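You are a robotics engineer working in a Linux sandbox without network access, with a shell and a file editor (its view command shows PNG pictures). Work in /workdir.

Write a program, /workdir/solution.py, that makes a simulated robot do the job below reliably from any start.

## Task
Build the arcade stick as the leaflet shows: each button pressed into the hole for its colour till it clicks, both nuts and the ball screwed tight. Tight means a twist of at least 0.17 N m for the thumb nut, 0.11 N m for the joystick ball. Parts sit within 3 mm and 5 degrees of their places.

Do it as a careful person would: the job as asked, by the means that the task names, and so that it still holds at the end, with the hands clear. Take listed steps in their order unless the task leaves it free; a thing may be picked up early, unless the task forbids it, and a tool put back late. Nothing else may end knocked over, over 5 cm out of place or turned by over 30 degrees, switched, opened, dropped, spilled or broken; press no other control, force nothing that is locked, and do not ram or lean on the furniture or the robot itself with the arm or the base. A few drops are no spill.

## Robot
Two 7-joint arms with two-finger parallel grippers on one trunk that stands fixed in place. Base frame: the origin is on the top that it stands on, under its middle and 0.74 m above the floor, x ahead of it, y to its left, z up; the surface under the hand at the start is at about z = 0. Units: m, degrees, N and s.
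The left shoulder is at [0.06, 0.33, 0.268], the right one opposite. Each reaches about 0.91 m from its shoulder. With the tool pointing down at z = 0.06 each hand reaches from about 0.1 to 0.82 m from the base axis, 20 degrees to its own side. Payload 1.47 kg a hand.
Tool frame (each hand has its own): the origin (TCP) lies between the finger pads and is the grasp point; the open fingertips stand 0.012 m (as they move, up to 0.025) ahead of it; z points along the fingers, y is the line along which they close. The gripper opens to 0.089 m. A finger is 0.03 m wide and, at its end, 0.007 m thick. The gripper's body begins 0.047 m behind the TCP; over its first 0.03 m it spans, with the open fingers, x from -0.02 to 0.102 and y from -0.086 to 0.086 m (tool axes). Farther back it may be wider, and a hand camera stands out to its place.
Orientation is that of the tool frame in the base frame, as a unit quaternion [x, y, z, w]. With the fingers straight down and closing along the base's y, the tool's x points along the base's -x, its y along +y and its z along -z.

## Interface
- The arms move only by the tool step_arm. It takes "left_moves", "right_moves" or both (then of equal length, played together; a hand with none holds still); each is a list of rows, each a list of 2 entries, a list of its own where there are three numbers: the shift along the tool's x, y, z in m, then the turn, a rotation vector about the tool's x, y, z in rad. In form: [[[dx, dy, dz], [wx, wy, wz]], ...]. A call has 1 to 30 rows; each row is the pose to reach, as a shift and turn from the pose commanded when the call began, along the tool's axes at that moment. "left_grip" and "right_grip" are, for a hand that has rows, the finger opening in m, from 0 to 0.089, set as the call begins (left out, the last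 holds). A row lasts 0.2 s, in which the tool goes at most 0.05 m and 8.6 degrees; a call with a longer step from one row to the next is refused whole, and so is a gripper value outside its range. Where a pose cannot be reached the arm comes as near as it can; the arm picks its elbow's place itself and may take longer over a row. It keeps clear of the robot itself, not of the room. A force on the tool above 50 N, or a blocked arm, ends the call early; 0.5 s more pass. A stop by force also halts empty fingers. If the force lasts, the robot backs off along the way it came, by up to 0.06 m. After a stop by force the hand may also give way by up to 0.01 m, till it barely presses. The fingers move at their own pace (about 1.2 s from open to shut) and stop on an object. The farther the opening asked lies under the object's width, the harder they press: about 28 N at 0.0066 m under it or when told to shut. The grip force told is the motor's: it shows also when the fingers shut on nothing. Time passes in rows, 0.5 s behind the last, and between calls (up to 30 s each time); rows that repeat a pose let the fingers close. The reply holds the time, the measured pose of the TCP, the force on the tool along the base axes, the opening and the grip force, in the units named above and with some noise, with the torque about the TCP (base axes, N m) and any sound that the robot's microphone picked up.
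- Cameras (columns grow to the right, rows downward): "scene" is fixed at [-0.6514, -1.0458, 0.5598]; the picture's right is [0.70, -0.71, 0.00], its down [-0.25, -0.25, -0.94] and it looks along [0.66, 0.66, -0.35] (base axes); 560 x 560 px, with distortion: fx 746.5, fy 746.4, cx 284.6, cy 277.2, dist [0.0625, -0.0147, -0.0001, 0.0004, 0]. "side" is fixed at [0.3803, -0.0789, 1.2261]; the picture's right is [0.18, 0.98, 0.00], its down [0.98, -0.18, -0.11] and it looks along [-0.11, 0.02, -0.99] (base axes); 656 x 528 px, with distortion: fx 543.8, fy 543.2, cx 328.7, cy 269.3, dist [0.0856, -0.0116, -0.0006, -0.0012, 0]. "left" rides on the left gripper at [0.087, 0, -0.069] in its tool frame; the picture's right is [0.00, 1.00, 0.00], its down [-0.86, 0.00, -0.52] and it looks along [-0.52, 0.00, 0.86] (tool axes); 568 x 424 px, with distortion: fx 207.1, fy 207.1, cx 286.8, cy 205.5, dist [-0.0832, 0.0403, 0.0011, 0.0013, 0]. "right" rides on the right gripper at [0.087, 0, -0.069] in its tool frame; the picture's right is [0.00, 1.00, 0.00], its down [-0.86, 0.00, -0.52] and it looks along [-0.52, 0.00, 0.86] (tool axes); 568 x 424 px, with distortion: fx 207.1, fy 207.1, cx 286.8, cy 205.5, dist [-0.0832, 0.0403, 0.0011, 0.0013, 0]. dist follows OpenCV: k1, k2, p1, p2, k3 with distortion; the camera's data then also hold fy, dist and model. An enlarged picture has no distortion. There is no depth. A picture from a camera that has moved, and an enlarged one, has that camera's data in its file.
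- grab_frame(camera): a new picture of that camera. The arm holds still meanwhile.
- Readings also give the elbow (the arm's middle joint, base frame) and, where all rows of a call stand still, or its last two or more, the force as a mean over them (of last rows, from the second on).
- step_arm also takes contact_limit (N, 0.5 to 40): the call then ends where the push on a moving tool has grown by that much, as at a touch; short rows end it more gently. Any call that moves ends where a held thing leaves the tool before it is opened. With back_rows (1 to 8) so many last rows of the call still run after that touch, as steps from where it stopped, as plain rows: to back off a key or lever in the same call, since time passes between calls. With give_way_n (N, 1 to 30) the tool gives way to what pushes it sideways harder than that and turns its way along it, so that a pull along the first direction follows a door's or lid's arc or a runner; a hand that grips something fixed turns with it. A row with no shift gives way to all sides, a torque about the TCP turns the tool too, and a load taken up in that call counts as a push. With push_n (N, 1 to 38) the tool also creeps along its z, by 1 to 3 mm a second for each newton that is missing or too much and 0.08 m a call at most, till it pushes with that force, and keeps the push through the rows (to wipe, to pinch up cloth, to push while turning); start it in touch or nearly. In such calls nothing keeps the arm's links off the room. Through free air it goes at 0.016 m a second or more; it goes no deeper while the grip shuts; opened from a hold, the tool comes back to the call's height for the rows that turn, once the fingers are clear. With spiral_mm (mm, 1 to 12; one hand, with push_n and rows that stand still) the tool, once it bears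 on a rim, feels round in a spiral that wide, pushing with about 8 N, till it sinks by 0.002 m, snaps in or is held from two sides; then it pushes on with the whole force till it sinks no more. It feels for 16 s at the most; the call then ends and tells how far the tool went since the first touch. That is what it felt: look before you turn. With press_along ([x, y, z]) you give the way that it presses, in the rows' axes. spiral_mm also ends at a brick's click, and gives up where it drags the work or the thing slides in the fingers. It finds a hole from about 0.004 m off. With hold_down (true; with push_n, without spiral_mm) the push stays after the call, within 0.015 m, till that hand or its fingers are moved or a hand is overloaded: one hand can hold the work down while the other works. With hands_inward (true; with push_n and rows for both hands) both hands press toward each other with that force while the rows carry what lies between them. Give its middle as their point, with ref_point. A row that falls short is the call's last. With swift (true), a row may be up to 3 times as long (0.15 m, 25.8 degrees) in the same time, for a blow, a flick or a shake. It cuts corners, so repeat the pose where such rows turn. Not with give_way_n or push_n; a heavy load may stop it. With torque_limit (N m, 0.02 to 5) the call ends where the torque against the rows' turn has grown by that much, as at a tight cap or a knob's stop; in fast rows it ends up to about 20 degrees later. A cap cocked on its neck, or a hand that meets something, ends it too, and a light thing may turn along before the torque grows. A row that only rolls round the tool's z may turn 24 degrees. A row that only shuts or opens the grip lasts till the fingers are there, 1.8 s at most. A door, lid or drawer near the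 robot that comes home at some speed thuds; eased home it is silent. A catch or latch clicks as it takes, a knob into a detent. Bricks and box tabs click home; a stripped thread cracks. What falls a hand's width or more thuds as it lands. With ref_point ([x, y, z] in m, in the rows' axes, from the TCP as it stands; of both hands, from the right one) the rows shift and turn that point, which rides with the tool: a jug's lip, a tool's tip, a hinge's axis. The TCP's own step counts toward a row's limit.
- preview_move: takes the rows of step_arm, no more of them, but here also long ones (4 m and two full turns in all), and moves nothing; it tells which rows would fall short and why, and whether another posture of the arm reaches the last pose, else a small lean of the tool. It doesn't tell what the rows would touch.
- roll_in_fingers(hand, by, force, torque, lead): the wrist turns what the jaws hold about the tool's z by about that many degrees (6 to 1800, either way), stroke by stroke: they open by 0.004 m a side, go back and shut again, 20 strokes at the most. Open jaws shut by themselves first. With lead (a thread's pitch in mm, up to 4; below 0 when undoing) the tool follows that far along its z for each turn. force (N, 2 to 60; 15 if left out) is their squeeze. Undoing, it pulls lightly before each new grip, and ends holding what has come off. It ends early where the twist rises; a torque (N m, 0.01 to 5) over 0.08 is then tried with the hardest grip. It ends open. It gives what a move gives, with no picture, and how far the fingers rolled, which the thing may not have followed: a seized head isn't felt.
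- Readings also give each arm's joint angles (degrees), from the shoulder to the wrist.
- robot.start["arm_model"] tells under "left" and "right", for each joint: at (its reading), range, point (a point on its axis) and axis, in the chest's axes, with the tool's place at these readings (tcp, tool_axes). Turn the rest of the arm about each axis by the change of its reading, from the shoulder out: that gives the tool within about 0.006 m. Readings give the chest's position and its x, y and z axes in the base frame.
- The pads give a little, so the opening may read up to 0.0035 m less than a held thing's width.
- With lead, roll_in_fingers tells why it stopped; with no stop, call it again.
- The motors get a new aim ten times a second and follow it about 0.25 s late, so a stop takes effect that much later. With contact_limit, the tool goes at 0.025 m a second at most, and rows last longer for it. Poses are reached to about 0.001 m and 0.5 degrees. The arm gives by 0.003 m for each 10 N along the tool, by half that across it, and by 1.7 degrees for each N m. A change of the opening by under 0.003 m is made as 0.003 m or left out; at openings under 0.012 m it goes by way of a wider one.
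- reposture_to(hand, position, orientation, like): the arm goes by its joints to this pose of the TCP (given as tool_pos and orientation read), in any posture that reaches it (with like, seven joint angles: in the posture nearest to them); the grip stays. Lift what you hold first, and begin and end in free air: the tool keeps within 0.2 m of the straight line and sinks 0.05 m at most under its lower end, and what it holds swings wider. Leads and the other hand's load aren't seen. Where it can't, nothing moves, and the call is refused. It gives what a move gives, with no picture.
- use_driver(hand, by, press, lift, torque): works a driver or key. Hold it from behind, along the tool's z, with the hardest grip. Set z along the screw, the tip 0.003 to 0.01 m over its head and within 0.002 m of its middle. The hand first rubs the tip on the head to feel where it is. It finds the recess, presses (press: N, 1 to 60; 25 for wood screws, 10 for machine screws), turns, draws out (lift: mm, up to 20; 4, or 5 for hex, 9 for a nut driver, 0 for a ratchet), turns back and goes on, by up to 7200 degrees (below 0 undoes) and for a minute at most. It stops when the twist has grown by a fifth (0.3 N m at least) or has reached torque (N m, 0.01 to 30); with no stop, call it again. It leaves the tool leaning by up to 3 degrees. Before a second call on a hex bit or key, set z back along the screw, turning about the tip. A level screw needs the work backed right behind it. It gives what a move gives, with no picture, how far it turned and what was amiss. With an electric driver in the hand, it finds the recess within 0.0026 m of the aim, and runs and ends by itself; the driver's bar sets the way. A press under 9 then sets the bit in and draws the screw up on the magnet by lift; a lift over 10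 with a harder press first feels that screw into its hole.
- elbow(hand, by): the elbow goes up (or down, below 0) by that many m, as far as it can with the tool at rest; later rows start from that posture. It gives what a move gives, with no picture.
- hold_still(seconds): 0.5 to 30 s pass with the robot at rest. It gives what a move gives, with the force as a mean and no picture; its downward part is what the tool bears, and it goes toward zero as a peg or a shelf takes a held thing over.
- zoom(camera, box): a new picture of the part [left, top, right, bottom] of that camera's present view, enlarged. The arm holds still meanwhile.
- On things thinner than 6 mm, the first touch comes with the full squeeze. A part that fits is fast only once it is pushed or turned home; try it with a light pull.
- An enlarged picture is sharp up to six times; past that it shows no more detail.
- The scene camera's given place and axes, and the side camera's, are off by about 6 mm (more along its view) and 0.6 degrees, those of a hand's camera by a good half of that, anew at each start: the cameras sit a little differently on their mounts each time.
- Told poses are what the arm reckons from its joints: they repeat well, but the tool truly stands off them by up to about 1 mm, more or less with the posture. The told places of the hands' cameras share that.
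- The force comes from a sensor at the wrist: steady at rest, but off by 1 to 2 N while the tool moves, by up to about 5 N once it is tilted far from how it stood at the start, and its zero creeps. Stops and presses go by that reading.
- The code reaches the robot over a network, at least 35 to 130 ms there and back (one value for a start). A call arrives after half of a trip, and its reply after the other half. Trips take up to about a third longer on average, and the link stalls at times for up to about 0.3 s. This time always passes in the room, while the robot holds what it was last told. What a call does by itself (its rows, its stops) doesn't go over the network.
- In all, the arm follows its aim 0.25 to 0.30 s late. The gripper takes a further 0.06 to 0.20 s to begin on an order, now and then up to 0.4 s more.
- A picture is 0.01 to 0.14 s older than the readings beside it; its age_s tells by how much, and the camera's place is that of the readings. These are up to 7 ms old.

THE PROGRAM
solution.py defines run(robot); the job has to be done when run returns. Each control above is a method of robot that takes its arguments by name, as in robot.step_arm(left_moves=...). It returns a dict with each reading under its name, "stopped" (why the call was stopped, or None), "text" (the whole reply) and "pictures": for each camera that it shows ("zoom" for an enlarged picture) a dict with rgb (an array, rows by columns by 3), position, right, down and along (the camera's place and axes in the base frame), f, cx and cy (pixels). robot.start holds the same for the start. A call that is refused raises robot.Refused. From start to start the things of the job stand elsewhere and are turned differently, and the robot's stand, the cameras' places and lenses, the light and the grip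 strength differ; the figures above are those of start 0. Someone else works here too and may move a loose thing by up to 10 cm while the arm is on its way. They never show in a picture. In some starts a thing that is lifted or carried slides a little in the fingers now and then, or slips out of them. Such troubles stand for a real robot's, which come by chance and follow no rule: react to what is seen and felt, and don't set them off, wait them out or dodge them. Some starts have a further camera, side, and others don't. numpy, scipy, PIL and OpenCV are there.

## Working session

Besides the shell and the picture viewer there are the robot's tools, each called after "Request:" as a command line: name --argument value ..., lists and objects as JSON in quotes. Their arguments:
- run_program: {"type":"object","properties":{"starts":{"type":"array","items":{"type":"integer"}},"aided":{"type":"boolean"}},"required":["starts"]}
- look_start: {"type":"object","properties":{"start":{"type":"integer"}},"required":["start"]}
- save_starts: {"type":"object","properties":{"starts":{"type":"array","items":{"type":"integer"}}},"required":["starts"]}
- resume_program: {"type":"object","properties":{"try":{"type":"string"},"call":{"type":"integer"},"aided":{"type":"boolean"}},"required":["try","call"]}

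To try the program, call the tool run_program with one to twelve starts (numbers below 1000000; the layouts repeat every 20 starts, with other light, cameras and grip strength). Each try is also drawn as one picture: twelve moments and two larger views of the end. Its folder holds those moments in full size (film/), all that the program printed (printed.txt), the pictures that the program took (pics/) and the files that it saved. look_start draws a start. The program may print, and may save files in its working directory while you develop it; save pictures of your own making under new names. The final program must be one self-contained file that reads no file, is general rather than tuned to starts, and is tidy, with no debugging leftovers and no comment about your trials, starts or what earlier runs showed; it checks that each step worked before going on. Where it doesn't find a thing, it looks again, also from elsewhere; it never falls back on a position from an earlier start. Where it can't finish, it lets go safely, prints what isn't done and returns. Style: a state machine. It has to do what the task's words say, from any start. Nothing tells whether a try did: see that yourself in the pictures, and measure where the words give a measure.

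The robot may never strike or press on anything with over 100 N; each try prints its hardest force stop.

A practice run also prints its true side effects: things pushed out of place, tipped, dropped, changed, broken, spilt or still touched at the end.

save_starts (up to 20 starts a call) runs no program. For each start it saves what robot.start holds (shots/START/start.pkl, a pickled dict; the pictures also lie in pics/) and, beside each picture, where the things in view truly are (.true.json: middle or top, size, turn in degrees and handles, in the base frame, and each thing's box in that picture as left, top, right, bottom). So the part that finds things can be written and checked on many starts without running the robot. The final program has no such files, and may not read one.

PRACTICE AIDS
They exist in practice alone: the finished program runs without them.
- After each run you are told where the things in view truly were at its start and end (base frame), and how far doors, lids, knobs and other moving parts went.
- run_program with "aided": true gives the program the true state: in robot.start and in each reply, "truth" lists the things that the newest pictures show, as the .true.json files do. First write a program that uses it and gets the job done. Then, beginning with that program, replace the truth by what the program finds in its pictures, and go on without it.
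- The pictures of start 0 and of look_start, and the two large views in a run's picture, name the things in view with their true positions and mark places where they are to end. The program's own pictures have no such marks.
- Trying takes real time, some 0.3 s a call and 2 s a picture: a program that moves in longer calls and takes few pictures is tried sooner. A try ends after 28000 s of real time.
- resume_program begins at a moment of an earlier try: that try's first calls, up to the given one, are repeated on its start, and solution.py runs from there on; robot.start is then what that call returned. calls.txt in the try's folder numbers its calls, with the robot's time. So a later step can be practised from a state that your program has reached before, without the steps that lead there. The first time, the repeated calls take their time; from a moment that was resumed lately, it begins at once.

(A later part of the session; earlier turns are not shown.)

```bash
cd /workdir && wc -l src/*.py && cat src/s1_geom.py src/s2_models.py
```

```text
  475 src/s1_geom.py
  265 src/s2_models.py
  237 src/s3_arm.py
  200 src/s4_see.py
   83 src/s5_scene.py
  188 src/s6_plan.py
  152 src/s7_pilot.py
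  423 src/s8_job.py
 2023 total
"""Builds the arcade stick that the leaflet shows, with two arms and their hand cameras."""
from dataclasses import dataclass, replace
from enum import Enum, auto

import cv2
import numpy as np
from scipy.spatial.transform import Rotation

MM = 0.001
UP = np.array([0.0, 0.0, 1.0])


# ---------------------------------------------------------------- geometry

def rotation(vector):
    return cv2.Rodrigues(np.array(vector, float))[0]


def rotation_vector(matrix):
    return Rotation.from_matrix(matrix).as_rotvec()


def about_z(degrees):
    return rotation([0, 0, np.radians(degrees)])


def tipped(yaw, tilt):
    """The rotation whose z axis leans by tilt toward yaw, with its y axis level."""
    return about_z(yaw) @ rotation([0, np.radians(tilt), 0])


def wrap(degrees, period=360.0):
    return (degrees + period / 2) % period - period / 2


def heading(vector):
    return np.degrees(np.arctan2(vector[1], vector[0]))


def unit(vector):
    return vector / np.maximum(np.linalg.norm(vector, axis=-1, keepdims=True), 1e-12)


def gap(a, b):
    """Distance between two points as seen from above."""
    return float(np.hypot(a[0] - b[0], a[1] - b[1]))


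class Pose:
    """A place p and a rotation R; pose @ pose composes, pose(points) maps points."""

    def __init__(self, p=(0, 0, 0), R=None):
        self.p = np.array(p, float)
        self.R = np.eye(3) if R is None else np.array(R, float)

    def __matmul__(self, other):
        return Pose(self(other.p), self.R @ other.R)

    def __call__(self, points):
        return np.asarray(points, float) @ self.R.T + self.p

    def inverse(self):
        return Pose(-self.R.T @ self.p, self.R.T)

    def nudged(self, twist):
        """Shifted and turned along its own axes."""
        return self @ Pose(twist[:3], rotation(twist[3:]))

    def shifted(self, shift):
        return Pose(self.p + shift, self.R)

    def raised(self, height):
        return self.shifted(UP * height)

    @property
    def yaw(self):
        return heading(self.R[:, 0])

    @property
    def tilt(self):
        return np.degrees(np.arccos(np.clip(self.R[2, 2], -1, 1)))


def flat(x, y, z=0.0, yaw=0.0):
    return Pose([x, y, z], about_z(yaw))


# ---------------------------------------------------------------- solids and their outlines

@dataclass
class Edges:
    """Points on the outline of a model, with tangents and directions that lead out of it."""
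    points: np.ndarray
    tangents: np.ndarray
    outward: np.ndarray
    contrast: object = None
    valid: np.ndarray = None

    def where(self, keep):
        self.valid = keep if self.valid is None else self.valid & keep
        return self

    def shown_by(self, contrast):
        self.contrast = contrast
        return self


class Prism:
    """An upright solid, or hole, between the heights z0 and z1."""
    z0 = z1 = 0.0

    def rim(self):
        raise NotImplementedError

    def beside(self, points):
        """How far the points lie outside it as seen from above."""
        raise NotImplementedError

    def span(self, start, direction):
        raise NotImplementedError

    def limbs(self, eye):
        """The points of its rim that the eye sees farthest to the right and to the left."""
        raise NotImplementedError

    def hit(self, start, direction, near=-np.inf, far=np.inf):
        """Whether the lines start + t * direction meet it for t between near and far."""
        direction = np.where(np.abs(direction) < 1e-9, 1e-9, direction)
        a, b = (self.z0 - start[..., 2]) / direction[..., 2], (self.z1 - start[..., 2]) / direction[..., 2]
        enter, leave = self.span(start, direction)
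        enter = np.maximum(np.maximum(enter, np.minimum(a, b)), near)
        return enter < np.minimum(np.minimum(leave, np.maximum(a, b)), far)

    def ring(self, z, hole=False):
        xy, normal = self.rim()
        points = np.column_stack([xy, np.broadcast_to(z, len(xy))])
        outward = np.column_stack([normal, np.zeros(len(xy))]) * (-1 if hole else 1)
        return Edges(points, np.cross(UP, outward), outward)

    def outline(self, eye, hole=False):
        """Its silhouette from an eye above: the foot of walls that face the eye, else their top."""
        xy, normal = self.rim()
        facing = np.sum(normal * (eye[:2] - xy), axis=1) * (-1 if hole else 1) > 0
        edges = self.ring(np.where(facing, self.z0, self.z1), hole)
        if hole:
            ray = eye - edges.points
            for z in (self.z0, self.z1):
                crossing = edges.points + ray * ((z - edges.points[:, 2]) / ray[:, 2])[:, None]
                edges.where(self.covers(crossing, 0.01 * MM))
        return edges

    def ends(self, eye):
        """What its two rims add to its silhouette, from an eye anywhere."""
        xy, normal = self.rim()
        facing = np.sum(normal * (eye[:2] - xy), axis=1) > 0
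        return [self.ring(self.z0).where(facing != (eye[2] < self.z0)), self.ring(self.z1).where(facing != (eye[2] > self.z1))]

    def grown(self, margin):
        raise NotImplementedError

    def distance(self, points):
        """Roughly how far the points are from it; negative inside."""
        return np.maximum(self.beside(points), np.maximum(points[..., 2] - self.z1, self.z0 - points[..., 2]))

    def covers(self, points, margin=0.0):
        return self.beside(points) < margin

    def skin(self):
        """Points on its rims and on the wall between them."""
        return np.concatenate([self.ring(z).points for z in np.linspace(self.z0, self.z1, 2 + int((self.z1 - self.z0) / 0.015))])

    def flanks(self, eye):
        """The two upright sides of its silhouette."""
        count = int(np.clip((self.z1 - self.z0) / (2 * MM), 1, 10))
        xy = np.repeat(self.limbs(eye), count, axis=0)
        points = np.column_stack([xy, np.tile(self.z0 + (self.z1 - self.z0) * (np.arange(count) + 0.5) / count, 2)])
        outward = unit(np.cross(points - eye, UP)) * np.repeat([1, -1], count)[:, None]
        return Edges(points, np.tile(UP, (2 * count, 1)), outward).where(np.full(2 * count, ~self.covers(eye, 3 * MM)))


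class Box(Prism):
    def __init__(self, x, y, length, width, z0, z1, count=12):
        self.centre, self.half = np.array([x, y]), np.array([length, width]) / 2
        self.z0, self.z1, self.count = z0, z1, count

    def beside(self, points):
        return (np.abs(points[..., :2] - self.centre) - self.half).max(axis=-1)

    def grown(self, margin):
        return Box(*self.centre, *(2 * (self.half + margin)), self.z0 - margin, self.z1 + margin)

    def rim(self):
        counts = self.count if isinstance(self.count, tuple) else (self.count, self.count)
        xy, normal = [], []
        for side in np.array([[0, 1], [0, -1], [1, 0], [-1, 0]], float):
            n = counts[0 if side[0] == 0 else 1]
            along = ((np.arange(n) + 0.5) / n * 2 - 1) * 0.94
            xy.append(self.centre + (side + np.outer(along, side[::-1])) * self.half)
            normal.append(np.tile(side, (n, 1)))
        return np.concatenate(xy), np.concatenate(normal)

    def span(self, start, direction):
        a = (self.centre - self.half - start[..., :2]) / direction[..., :2]
        b = (self.centre + self.half - start[..., :2]) / direction[..., :2]
        return np.minimum(a, b).max(axis=-1), np.maximum(a, b).min(axis=-1)

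    def limbs(self, eye):
        corners = self.centre + self.half * np.array([[1, 1], [1, -1], [-1, 1], [-1, -1]])
        bearing = wrap(heading((corners - eye[:2]).T) - heading(self.centre - eye[:2]))
        return corners[[np.argmin(bearing), np.argmax(bearing)]]


class Cylinder(Prism):
    def __init__(self, x, y, diameter, z0, z1, count=32):
        self.centre, self.radius = np.array([x, y]), diameter / 2
        self.z0, self.z1, self.count = z0, z1, count

    def beside(self, points):
        return np.linalg.norm(points[..., :2] - self.centre, axis=-1) - self.radius

    def grown(self, margin):
        return Cylinder(*self.centre, 2 * (self.radius + margin), self.z0 - margin, self.z1 + margin)

    def rim(self):
        angle = (np.arange(self.count) + 0.5) * 2 * np.pi / self.count
        normal = np.column_stack([np.cos(angle), np.sin(angle)])
        return self.centre + self.radius * normal, normal

    def span(self, start, direction):
        offset, d = start[..., :2] - self.centre, direction[..., :2]
        a = np.sum(d * d, axis=-1)
        middle = -np.sum(offset * d, axis=-1) / a
        square = middle ** 2 - (np.sum(offset * offset, axis=-1) - self.radius ** 2) / a
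        half = np.sqrt(np.abs(square)) * np.sign(square)
        return middle - half, middle + half

    def limbs(self, eye):
        to_eye = eye[:2] - self.centre
        angle = np.arctan2(*to_eye[::-1]) + np.array([1, -1]) * np.arccos(min(1, self.radius / np.linalg.norm(to_eye)))
        return self.centre + self.radius * np.column_stack([np.cos(angle), np.sin(angle)])


def hidden(points, eye, solids):
    result = np.zeros(points.shape[:-1], bool)
    for solid in solids:
        result |= solid.hit(points, eye - points, 1e-3, 1.0)
    return result


def behind(points, eye, bodies):
    """Which points are hidden by the bodies, each a pose and the solids that stand at it."""
    result = np.zeros(points.shape[:-1], bool)
    for pose, solids in bodies:
        into = pose.inverse()
        result |= hidden(into(points), into(eye), solids)
    return result


def silhouette(solids, eye, contrast):
    """The joint outline of solids that share an axis."""
    groups = []
    for solid in solids:
        for edges in solid.ends(eye) + [solid.flanks(eye)]:
            for other in solids:
                if other is not solid:
                    for lead in (0.0, 0.5 * MM):
                        beside = edges.points + edges.outward * lead
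                        edges.where(~other.hit(beside, eye - beside))
            groups.append(edges.shown_by(contrast))
    return groups


# ---------------------------------------------------------------- the gripper and its camera

OPEN = 0.089
FINGER_WIDTH = 32 * MM
FINGER_THICKNESS = 7 * MM
CAMERA_IN_TOOL = Pose([0.087, 0, -0.069], np.array([[0, 1, 0], [-0.8565, 0, -0.5161], [-0.5161, 0, 0.8565]]).T)


def fingertips(opening):
    """How far the fingertips stand ahead of the TCP: they swing on links 55 mm long."""
    return np.sqrt(0.055 ** 2 - (opening / 2 - 0.009) ** 2) - 0.030


def gripper_solids(opening):
    """What may hide things from the hand's own camera, in the tool frame."""
    tip = fingertips(opening)
    solids = [Box(0, 0, 0.078, 0.112, -0.2, -0.041)]
    for side in (1, -1):
        solids.append(Box(0, side * (opening / 2 + 4.7 * MM), FINGER_WIDTH + 3 * MM, 9 * MM, -0.05, tip + 1.2 * MM))
        solids.append(Box(0, side * (opening / 2 + 9 * MM), 20 * MM, 14 * MM, -0.05, tip - 5 * MM))
        solids.append(Box(0, side * (opening / 2 + 22 * MM), 30 * MM, 48 * MM, -0.08, tip - 35 * MM))
    return solids


def gripper_skin(opening):
    """Points on the fingers, their links, the body, the camera and the wrist, in the tool frame."""
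    tip = fingertips(opening)
    solids = [Box(0, 0, 0.078, 0.112, -0.12, -0.047, (4, 5)), Box(0.081, 0, 0.042, 0.096, -0.08, -0.047, (3, 7)),
              Box(0.05, 0, 0.07, 0.04, -0.055, -0.047, (5, 2)), Cylinder(0, 0, 0.1, -0.2, -0.13, 10)]
    for side in (1, -1):
        solids.append(Box(0, side * (opening / 2 + 3.5 * MM), 31 * MM, 7 * MM, tip - 38 * MM, tip, (6, 2)))
        solids.append(Box(0, side * (opening / 2 + 11 * MM), 18 * MM, 8 * MM, tip - 38 * MM, tip - 12 * MM, (3, 1)))
        solids.append(Box(0, side * (opening / 2 + 22 * MM), 28 * MM, 44 * MM, tip - 50 * MM, tip - 38 * MM, (3, 4)))
    return np.concatenate([solid.skin() for solid in solids])


class View:
    """One picture of a hand camera. mount is the camera's measured offset from its told pose."""

    def __init__(self, picture, opening, mount=np.zeros(6), gains=np.ones(3)):
        self.raw = np.asarray(picture["rgb"], np.float32)
        self.rgb = self.raw * np.float32(gains)
        self.size = np.array(self.raw.shape[1::-1])
        axes = np.array([picture["right"], picture["down"], picture["along"]], float).T
        self.told = Pose(picture["position"], Rotation.from_matrix(axes).as_matrix())
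        self.pose = self.told.nudged(mount)
        self.tool = self.told @ CAMERA_IN_TOOL.inverse()
        self.focal = np.array([picture["f"], picture.get("fy", picture["f"])], float)
        self.centre = np.array([picture["cx"], picture["cy"]], float)
        self.dist = np.array(picture.get("dist", np.zeros(5)), float)
        self.opening = opening

    def pixels(self, local):
        """Pixels of points that are given in the camera's frame."""
        depth = np.maximum(local[..., 2], 1e-4)
        x, y = local[..., 0] / depth, local[..., 1] / depth
        if self.dist.any():
            k1, k2, p1, p2, k3 = self.dist
            r2 = np.minimum(x * x + y * y, 6.0)
            k = 1 + r2 * (k1 + r2 * (k2 + r2 * k3))
            x, y = (x * k + 2 * p1 * x * y + p2 * (r2 + 2 * x * x), y * k + p1 * (r2 + 2 * y * y) + 2 * p2 * x * y)
        return np.stack([x, y], axis=-1) * self.focal + self.centre

    def project(self, points):
        return self.pixels(self.pose.inverse()(points))

    def on_plane(self, pixels, z):
        """Where the rays through these pixels meet the level plane at height z."""
        pixels = np.asarray(pixels, float)
        xy = (pixels.reshape(-1, 1, 2) - self.centre) / self.focal
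        if self.dist.any():
            xy = cv2.undistortPoints(xy, np.eye(3), self.dist)
        rays = np.column_stack([xy[:, 0], np.ones(len(xy))]) @ self.pose.R.T
        points = self.pose.p + rays * ((z - self.pose.p[2]) / np.minimum(rays[:, 2], -1e-3))[:, None]
        return points.reshape(pixels.shape[:-1] + (3,))

    def sees(self, points, margin=2.0):
        """Whether points lie within the picture and clear of the gripper."""
        pixels = self.project(points)
        inside = np.all((pixels > margin) & (pixels < self.size - 1 - margin), axis=-1)
        return inside & ~behind(points, self.pose.p, [(self.tool, gripper_solids(self.opening))])

    def colours(self, pixels):
        pixels = np.asarray(pixels, np.float32)
        grid = pixels.reshape(len(pixels), -1, 2)
        found = cv2.remap(self.rgb, grid[..., 0], grid[..., 1], cv2.INTER_LINEAR, borderMode=cv2.BORDER_REPLICATE)
        return found.reshape(pixels.shape[:-1] + (3,))


# ---------------------------------------------------------------- fitting a model to pictures

@dataclass
class Match:
    """Model points of one view and the picture edges that they belong to."""
    view: View
    points: np.ndarray
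    pixels: np.ndarray
    normals: np.ndarray
< truncated lines 381-408 >
....0)
        line = pixels[:, None] + steps[None, :, None] * normals[:, None]
        profile = sum(view.colours(line + along[:, None] * shift) for shift in (-2, -1, 0, 1, 2)) / 5
        level = edges.contrast(profile)
        drop = (level[:, 2:-6] + level[:, 3:-5] - level[:, 5:-3] - level[:, 6:-2]) / 2
        if drop.ndim == 3:
            drop = np.linalg.norm(drop, axis=-1)
        best = np.argmax(drop * np.exp(-0.5 * (steps[4:-4] / (half + 1)) ** 2), axis=1)
        rows = np.arange(len(best))[:, None]
        around = profile[rows, best[:, None] + np.arange(1, 8)]
        change = around[:, :2].mean(axis=1) - around[:, -2:].mean(axis=1)
        slope = np.maximum(np.einsum("nkc,nc->nk", around[:, :-1] - around[:, 1:], change), 0)
        slope = np.maximum(slope - 0.25 * slope.max(axis=1, keepdims=True), 0) + 1e-6
        offset = steps[4:-4][best] + slope @ np.arange(-2.5, 3) / slope.sum(axis=1)
        found = drop[rows[:, 0], best] > 1.0
        parts.append((edges.points[index], pixels + offset[:, None] * normals, normals, scale, found,
                      index + first - len(edges.points)))
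    if not parts:
        return Match(view, np.zeros((0, 3)), np.zeros((0, 2)), np.zeros((0, 2)), np.zeros(0), np.zeros(0, bool),
                     np.zeros(0, int))
    return Match(view, *(np.concatenate(column) for column in zip(*parts)))


def solve(errors, start, sigma, noise):
    """Robust Gauss-Newton for the parameters whose sigma, the prior's width round zero, is not 0."""
    x, free = np.array(start, float), np.flatnonzero(sigma)
    for _ in range(4):
        e = errors(x)
        jacobian = np.column_stack([(errors(x + np.eye(len(x))[i] * 1e-5) - e) / 1e-5 for i in free])
        weight = 1 / (1 + (e / noise) ** 2) ** 1.5 / noise ** 2
        prior = 1 / sigma[free] ** 2
        normal = jacobian.T @ (jacobian * weight[:, None]) + np.diag(prior)
        x[free] -= np.linalg.solve(normal, jacobian.T @ (weight * e) + prior * x[free])
    return x


def freedom(shift=(10, 10, 0), turn=(0, 0, 10)):
    """How far a pose may be off along and about its own axes, in mm and degrees."""
    return np.concatenate([np.array(shift) * MM, np.radians(turn)])


@dataclass
class Fit:
    pose: Pose
    support: float
    count: int
    mount: np.ndarray = None


def fit_model(model, guess, views, sigma, reach=4 * MM, blockers=(), mount=None):
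    """Moves the model till its outline lies on the edges in the views; support is the share that does.

    Given a first guess of mount, the offset of the camera on its mount, that is fitted too."""
    calibrate = mount is not None
    sigma = np.concatenate([sigma, freedom((6, 6, 6), (0.7, 0.7, 0.7)) * calibrate])
    x = np.concatenate([np.zeros(6), mount if calibrate else np.zeros(6)])
    reaches = [reach * 0.6 ** k for k in range(12) if reach * 0.6 ** k > 0.7 * MM] + [0.7 * MM] * 2

    def cameras(x):
        return [view.told.nudged(x[6:]) if calibrate else view.pose for view in views]

    def errors(x, found_only=True):
        pose = guess.nudged(x[:6])
        each = [m.errors(camera.inverse() @ pose) for m, camera in zip(matches, cameras(x))]
        return np.concatenate([e[m.found] if found_only else np.where(m.found, e, np.inf) for e, m in zip(each, matches)])

    for reach in reaches:
        pose = guess.nudged(x[:6])
        for view, camera in zip(views, cameras(x)):
            view.pose = camera
        matches = [match_edges(view, pose, model(pose.inverse()(view.pose.p)), reach, blockers) for view in views]
        if sum(m.found.sum() for m in matches) < 8:
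            return Fit(guess, 0.0, 0)
        scale = np.concatenate([m.scale[m.found] for m in matches])
        x = solve(errors, x, sigma, np.maximum(0.4 * reach * scale, 0.7))
    scale = np.concatenate([m.scale for m in matches])
    close = np.abs(errors(x, False)) < np.maximum(0.35 * MM * scale, 1.0)
    return Fit(guess.nudged(x[:6]), float(close.mean()), int(close.sum()), x[6:])


# ---------------------------------------------------------------- what tells a part from its background
# Each contrast is higher on the part, and scaled so that a step of 1 is the weakest true edge.

TABLE_RGB = np.array([160.0, 132.0, 92.0])
HUES = {"wood": (0.17, 0.01), "grey": (0.02, 0.005), "orange": (0.44, -0.025), "red": (0.40, -0.18),
        "teal": (-0.24, 0.14), "green": (-0.04, 0.20), "navy": (-0.15, -0.03), "purple": (-0.08, -0.15)}


def chroma(rgb):
    """Warmth and greenness, which don't change with shade."""
    return rgb @ np.float32([[1, -0.5], [0, 1], [-1, -0.5]]) / (rgb.sum(axis=-1, keepdims=True) + 12)


def hue_masks(rgb):
    nearest = np.argmin(np.linalg.norm(chroma(rgb)[..., None, :] - np.float32(list(HUES.values())), axis=-1), axis=-1)
    return {name: nearest == k for k, name in enumerate(HUES)}


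def tinted(name):
    return lambda rgb: -np.linalg.norm(chroma(rgb) - HUES[name], axis=-1) / 0.04


def grey(rgb):
    return -chroma(rgb)[..., 0] / 0.02


def bright(rgb):
    return np.log(rgb.mean(axis=-1) + 8) / 0.06


def dark(rgb):
    return -bright(rgb)


def darkest(rgb):
    """Like dark, but blind to the edges of shadows next to a black part."""
    level = dark(rgb)
    return np.maximum(level, level.max(axis=-1, keepdims=True) - 8)


def any_change(rgb):
    """For edges that may go either way."""
    return np.concatenate([chroma(rgb) / 0.02, bright(rgb)[..., None]], axis=-1)


# ---------------------------------------------------------------- the kit
# The case and the panel share their axes: x runs from the joystick to the buttons, y toward START.

def box(x, y, length, width, z0, z1, count=12):
    return Box(*np.array([x, y, length, width, z0, z1]) * MM, count)


def cylinder(x, y, diameter, z0, z1, count=32):
    return Cylinder(*np.array([x, y, diameter, z0, z1]) * MM, count)


SHAFT_AT = (-85, -8)
STUDS_AT = [(-122, 62), (122, -62)]
START_AT = (-35, 52)
BUTTONS_AT = [(-15, 5), (23, 20), (61, 20), (99, 14), (-15, -35), (23, -20), (61, -20), (99, -26)]
FLOOR_Z, RAIL_Z, RIM_Z, PANEL_Z, STUD_Z = 8, 11, 46, 50, 60

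CASE = box(0, 0, 280, 160, 0, RIM_Z, (30, 16))
CASE_INSIDE = box(0, 0, 268, 148, FLOOR_Z, RIM_Z, (30, 16))
POSTS = [cylinder(*at, 16, FLOOR_Z, RIM_Z) for at in STUDS_AT]
RAILS = [box(40, y, 140.6, 4.7, FLOOR_Z, RAIL_Z, (20, 1)) for y in (18.5, -29.5)]
POCKET = box(*SHAFT_AT, 61.4, 61.4, FLOOR_Z, 17, 10)
POCKET_INSIDE = box(*SHAFT_AT, 55, 55, FLOOR_Z, 17, 10)


def over_the_rim(edges, eye):
    """Keeps the edges inside the case that its walls don't hide."""
    ray = eye - edges.points
    crossing = edges.points + ray * ((CASE.z1 - edges.points[:, 2]) / ray[:, 2])[:, None]
    return edges.where(CASE_INSIDE.covers(crossing, -2 * MM) & ~hidden(edges.points, eye, POSTS))


def case_model(eye):
    rim = CASE.ring(CASE.z1)
    rim.where(np.sum(rim.outward * (eye - rim.points), axis=1) < 0)
    black = [POCKET.outline(eye), POCKET_INSIDE.outline(eye, True)] + [rail.outline(eye) for rail in RAILS]
    return ([rim.shown_by(grey), CASE_INSIDE.ring(CASE.z1, True).shown_by(bright)]
            + [over_the_rim(edges, eye).shown_by(darkest) for edges in black])


PLATE = box(0, 0, 280, 160, -4, 0, (30, 18))
HOLES = {at: cylinder(*at, size, -4, 0, int(size)) for size, places in
         ((30.2, BUTTONS_AT), (24, [START_AT]), (22, [SHAFT_AT]), (7.5, STUDS_AT)) for at in places}


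def panel_model(eye):
    """The panel's frame lies in its upper face."""
    return [edges.shown_by(tinted("navy"))
            for edges in [PLATE.outline(eye)] + [hole.outline(eye, True) for hole in HOLES.values()]]


CARD = box(0, 0, 144, 76, 0, 1.6, (24, 14))
CARD_HOLES = [cylinder(x, 28, 6, 0, 1.6, 16) for x in (-62, 62)]
BLOCK = box(0, 0, 32, 16, 1.6, 13.6, (8, 4))


def board_model(eye):
    green = tinted("green")
    card = [CARD.outline(eye)] + [hole.outline(eye, True) for hole in CARD_HOLES]
    return ([edges.where(~hidden(edges.points, eye, [BLOCK])).shown_by(green) for edges in card]
            + [BLOCK.outline(eye).shown_by(lambda rgb: -green(rgb))])


BODY = box(0, 0, 54, 54, 0, 36.5, 14)
SHAFT = [cylinder(0, 0, 9, 36.5, 69), cylinder(0, 0, 6, 69, 78)]


def joystick_model(eye):
    """A black box with a thin metal top."""
    if eye[2] < BODY.z1 + 10 * MM:
        shaft = SHAFT[0].flanks(eye)
        return ([edges.shown_by(darkest) for edges in BODY.ends(eye) + [BODY.flanks(eye)]]
                + [shaft.where(~hidden(shaft.points, eye, [BODY])).shown_by(any_change)])
    top = BODY.ring(BODY.z1)
    front = np.sum(top.outward * (eye - top.points), axis=1) > 0
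    return [top.where(~front & ~hidden(top.points, eye, SHAFT)).shown_by(any_change),
            BODY.ring(BODY.z1 - 1.5 * MM).where(front).shown_by(bright),
            BODY.ring(BODY.z0).where(front).shown_by(darkest), BODY.flanks(eye).shown_by(darkest),
            SHAFT[0].flanks(eye).shown_by(any_change)]


def face_ring(solid, eye, hole=False):
    """The rim of the end that faces the eye, if that shows well."""
    z, side = (solid.z1, 1) if eye[2] > solid.z1 else (solid.z0, -1)
    shows = side * unit(eye - UP * z)[2] > 0.3
    return solid.ring(z, hole).where(np.full(solid.count, shows)).shown_by(any_change)


def round_model(solids, contrast, bore):
    """The outline of a turned part, with the mouth of its bore."""
    def model(eye):
        return silhouette(solids, eye, contrast) + [face_ring(bore, eye, True)]
    return model


def button_solids(size):
    """The body, the flange, the cap and the sole of a button for a hole of that size."""
    return [cylinder(0, 0, size - 0.6, 4.2, 21), cylinder(0, 0, size + 3, 21, 24.4),
            cylinder(0, 0, size - 5.2, 24.4, 30), cylinder(0, 0, size - 5.4, 0.2, 0.4)]


def button_model(size, hue):
    solids = button_solids(size)

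    def model(eye):
        facing = np.sum(solids[0].rim()[1] * eye[:2], axis=1) > 0
        rims = [face_ring(solid, eye).where(facing) for solid in (solids[1:3] if eye[2] > 15 * MM else solids[1::2])]
        return silhouette(solids, eye, tinted(hue)) + rims
    return model


NUT = cylinder(0, 0, 24.7, 4, 13, 50)
NUT_COLLAR = cylinder(0, 0, 18, 0, 4)
NUT_BORE = cylinder(0, 0, 6.6, 0, 13, 16)
SLEEVE = cylinder(0, 0, 14, 0, 30, 24)
SLEEVE_BORE = cylinder(0, 0, 10, 0, 30, 16)
WASHER = cylinder(0, 0, 38, 0, 2.5, 48)
WASHER_BORE = cylinder(0, 0, 15, 0, 2.5, 24)
BALL_RADIUS = 17.35 * MM
BALL_CENTRE = UP * 16 * MM
BALL_HULL = [cylinder(0, 0, 34.7, 9, 23), cylinder(0, 0, 28, 4, 28), cylinder(0, 0, 17, 0, 33.4)]


def nut_model(eye):
    """Mainly the end that faces the eye shows: its sides mirror the table."""
    if unit(eye)[2] > 0.6:
        return [face_ring(NUT, eye), face_ring(NUT_BORE, eye, True)]
    if unit(eye)[2] < -0.6:
        rim = face_ring(NUT, eye)
        return [rim.where(~hidden(rim.points, eye, [NUT_COLLAR])), face_ring(NUT_COLLAR, eye), face_ring(NUT_BORE, eye, True)]
    return silhouette([NUT, NUT_COLLAR], eye, any_change) + [face_ring(NUT_BORE, eye, True)]


def ball_model(eye):
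    toward = unit(eye - BALL_CENTRE)
    across = unit(np.cross(toward, [0.6, 0.8, 0.01]))
    angle = np.arange(48)[:, None] * 2 * np.pi / 48
    outward = np.cos(angle) * across + np.sin(angle) * np.cross(toward, across)
    sine = BALL_RADIUS / np.linalg.norm(eye - BALL_CENTRE)
    points = BALL_CENTRE + BALL_RADIUS * (sine * toward + np.sqrt(1 - sine ** 2) * outward)
    return [Edges(points, np.cross(toward, outward), outward, tinted("red"), points[:, 2] > 1 * MM)]


@dataclass(eq=False)
class Kind:
    """A kind of part. Its frame lies in its foot; lengths without a unit are in mm."""
    name: str
    hue: str
    model: object
    hull: list  # the main solid first
    width: float = 0  # between the fingers, in the grip that seats it
    tips: float = 0  # height of the fingertips over its foot, in that grip
    girth: float = 0  # between the fingers, in a leaning grip
    waist: float = 0  # height at which that grip takes it
    symmetry: int = 15  # a turn that leaves it the same
    rests: tuple = (0,)  # heights that it is commonly found at
    lying: float = 90  # its tilt when it lies on its side

    def __post_init__(self):
        self.skin = np.concatenate([solid.skin() for solid in self.hull])
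        self.middle = UP * (self.hull[0].z0 + self.hull[0].z1) / 2

    def resting(self, place, yaw=0.0, tilt=0.0):
        """Its pose when it rests on place."""
        R = tipped(yaw, tilt)
        return Pose(place - np.append((R @ self.middle)[:2], (self.skin @ R[2]).min()), R)

    def same_poses(self, pose):
        """The poses that can't be told from this one."""
        if self in SMALL_KINDS and 2 < pose.tilt < 178:
            pose = Pose(pose.p, tipped(heading(pose.R[:, 2]), pose.tilt))
        return [pose @ flat(0, 0, 0, yaw) for yaw in range(0, 360, self.symmetry)]


def button_kind(name, hue, size):
    return Kind(name, hue, button_model(size, hue), button_solids(size), size - 6, 25, size + 3, 22.7, lying=84)


BOARD = Kind("board", "green", board_model, [CARD, BLOCK], 16, 4, symmetry=360)
JOYSTICK = Kind("joystick", "grey", joystick_model, [BODY] + SHAFT, 54, 20, 54, 22, symmetry=90)
PANEL = Kind("panel", "navy", panel_model, [PLATE], symmetry=360)
THUMB_NUT = Kind("thumb nut", "grey", nut_model, [NUT, NUT_COLLAR], 24.5, 4.5, 24.5, 8.5, rests=(0, 8))
START = button_kind("start button", "red", 24)
BUTTONS = {hue: button_kind(f"{hue} button".replace("grey", "white"), hue, 30) for hue in ("orange", "teal", "purple", "grey")}
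SHAFT_SLEEVE = Kind("sleeve", "red", round_model([SLEEVE], tinted("red"), SLEEVE_BORE), [SLEEVE], 14, 15, 14, 20, rests=(0, 8))
DUST_WASHER = Kind("washer", "red", round_model([WASHER], tinted("red"), WASHER_BORE), [WASHER], 38, -1, 38, 1.5, rests=(0, 18))
BALL = Kind("ball", "red", ball_model, BALL_HULL, 34, 8, 34, 16)
SMALL_KINDS = [THUMB_NUT, START, *BUTTONS.values(), SHAFT_SLEEVE, DUST_WASHER, BALL]
KIT = {kind: 2 if kind is THUMB_NUT or kind in BUTTONS.values() else 1 for kind in [BOARD, JOYSTICK, PANEL] + SMALL_KINDS}
TIGHT = {THUMB_NUT: 0.25, BALL: 0.17}  # N m, half as much again as the least that is tight


@dataclass(eq=False)
class Part:
    kind: Kind
    pose: Pose

    @property
    def body(self):
        return self.pose, self.kind.hull

    @property
    def skin(self):
        return self.pose(self.kind.skin)


def seat(kind, at, z):
    """A part in its place, in the case's frame."""
    return Part(kind, Pose(np.array([*at, z]) * MM))


def leaflet_steps(hues):
    """All parts in their seats, in the leaflet's order."""
    return ([seat(BOARD, (40, 0), RAIL_Z), seat(JOYSTICK, SHAFT_AT, FLOOR_Z), seat(PANEL, (0, 0), PANEL_Z)]
            + [seat(THUMB_NUT, at, PANEL_Z) for at in STUDS_AT]
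            + [seat(START, START_AT, PANEL_Z - 21)]
            + [seat(BUTTONS[hue], at, PANEL_Z - 21) for hue, at in zip(hues, BUTTONS_AT)]
            + [seat(SHAFT_SLEEVE, SHAFT_AT, 44.5), seat(DUST_WASHER, SHAFT_AT, PANEL_Z), seat(BALL, SHAFT_AT, 78)])
```

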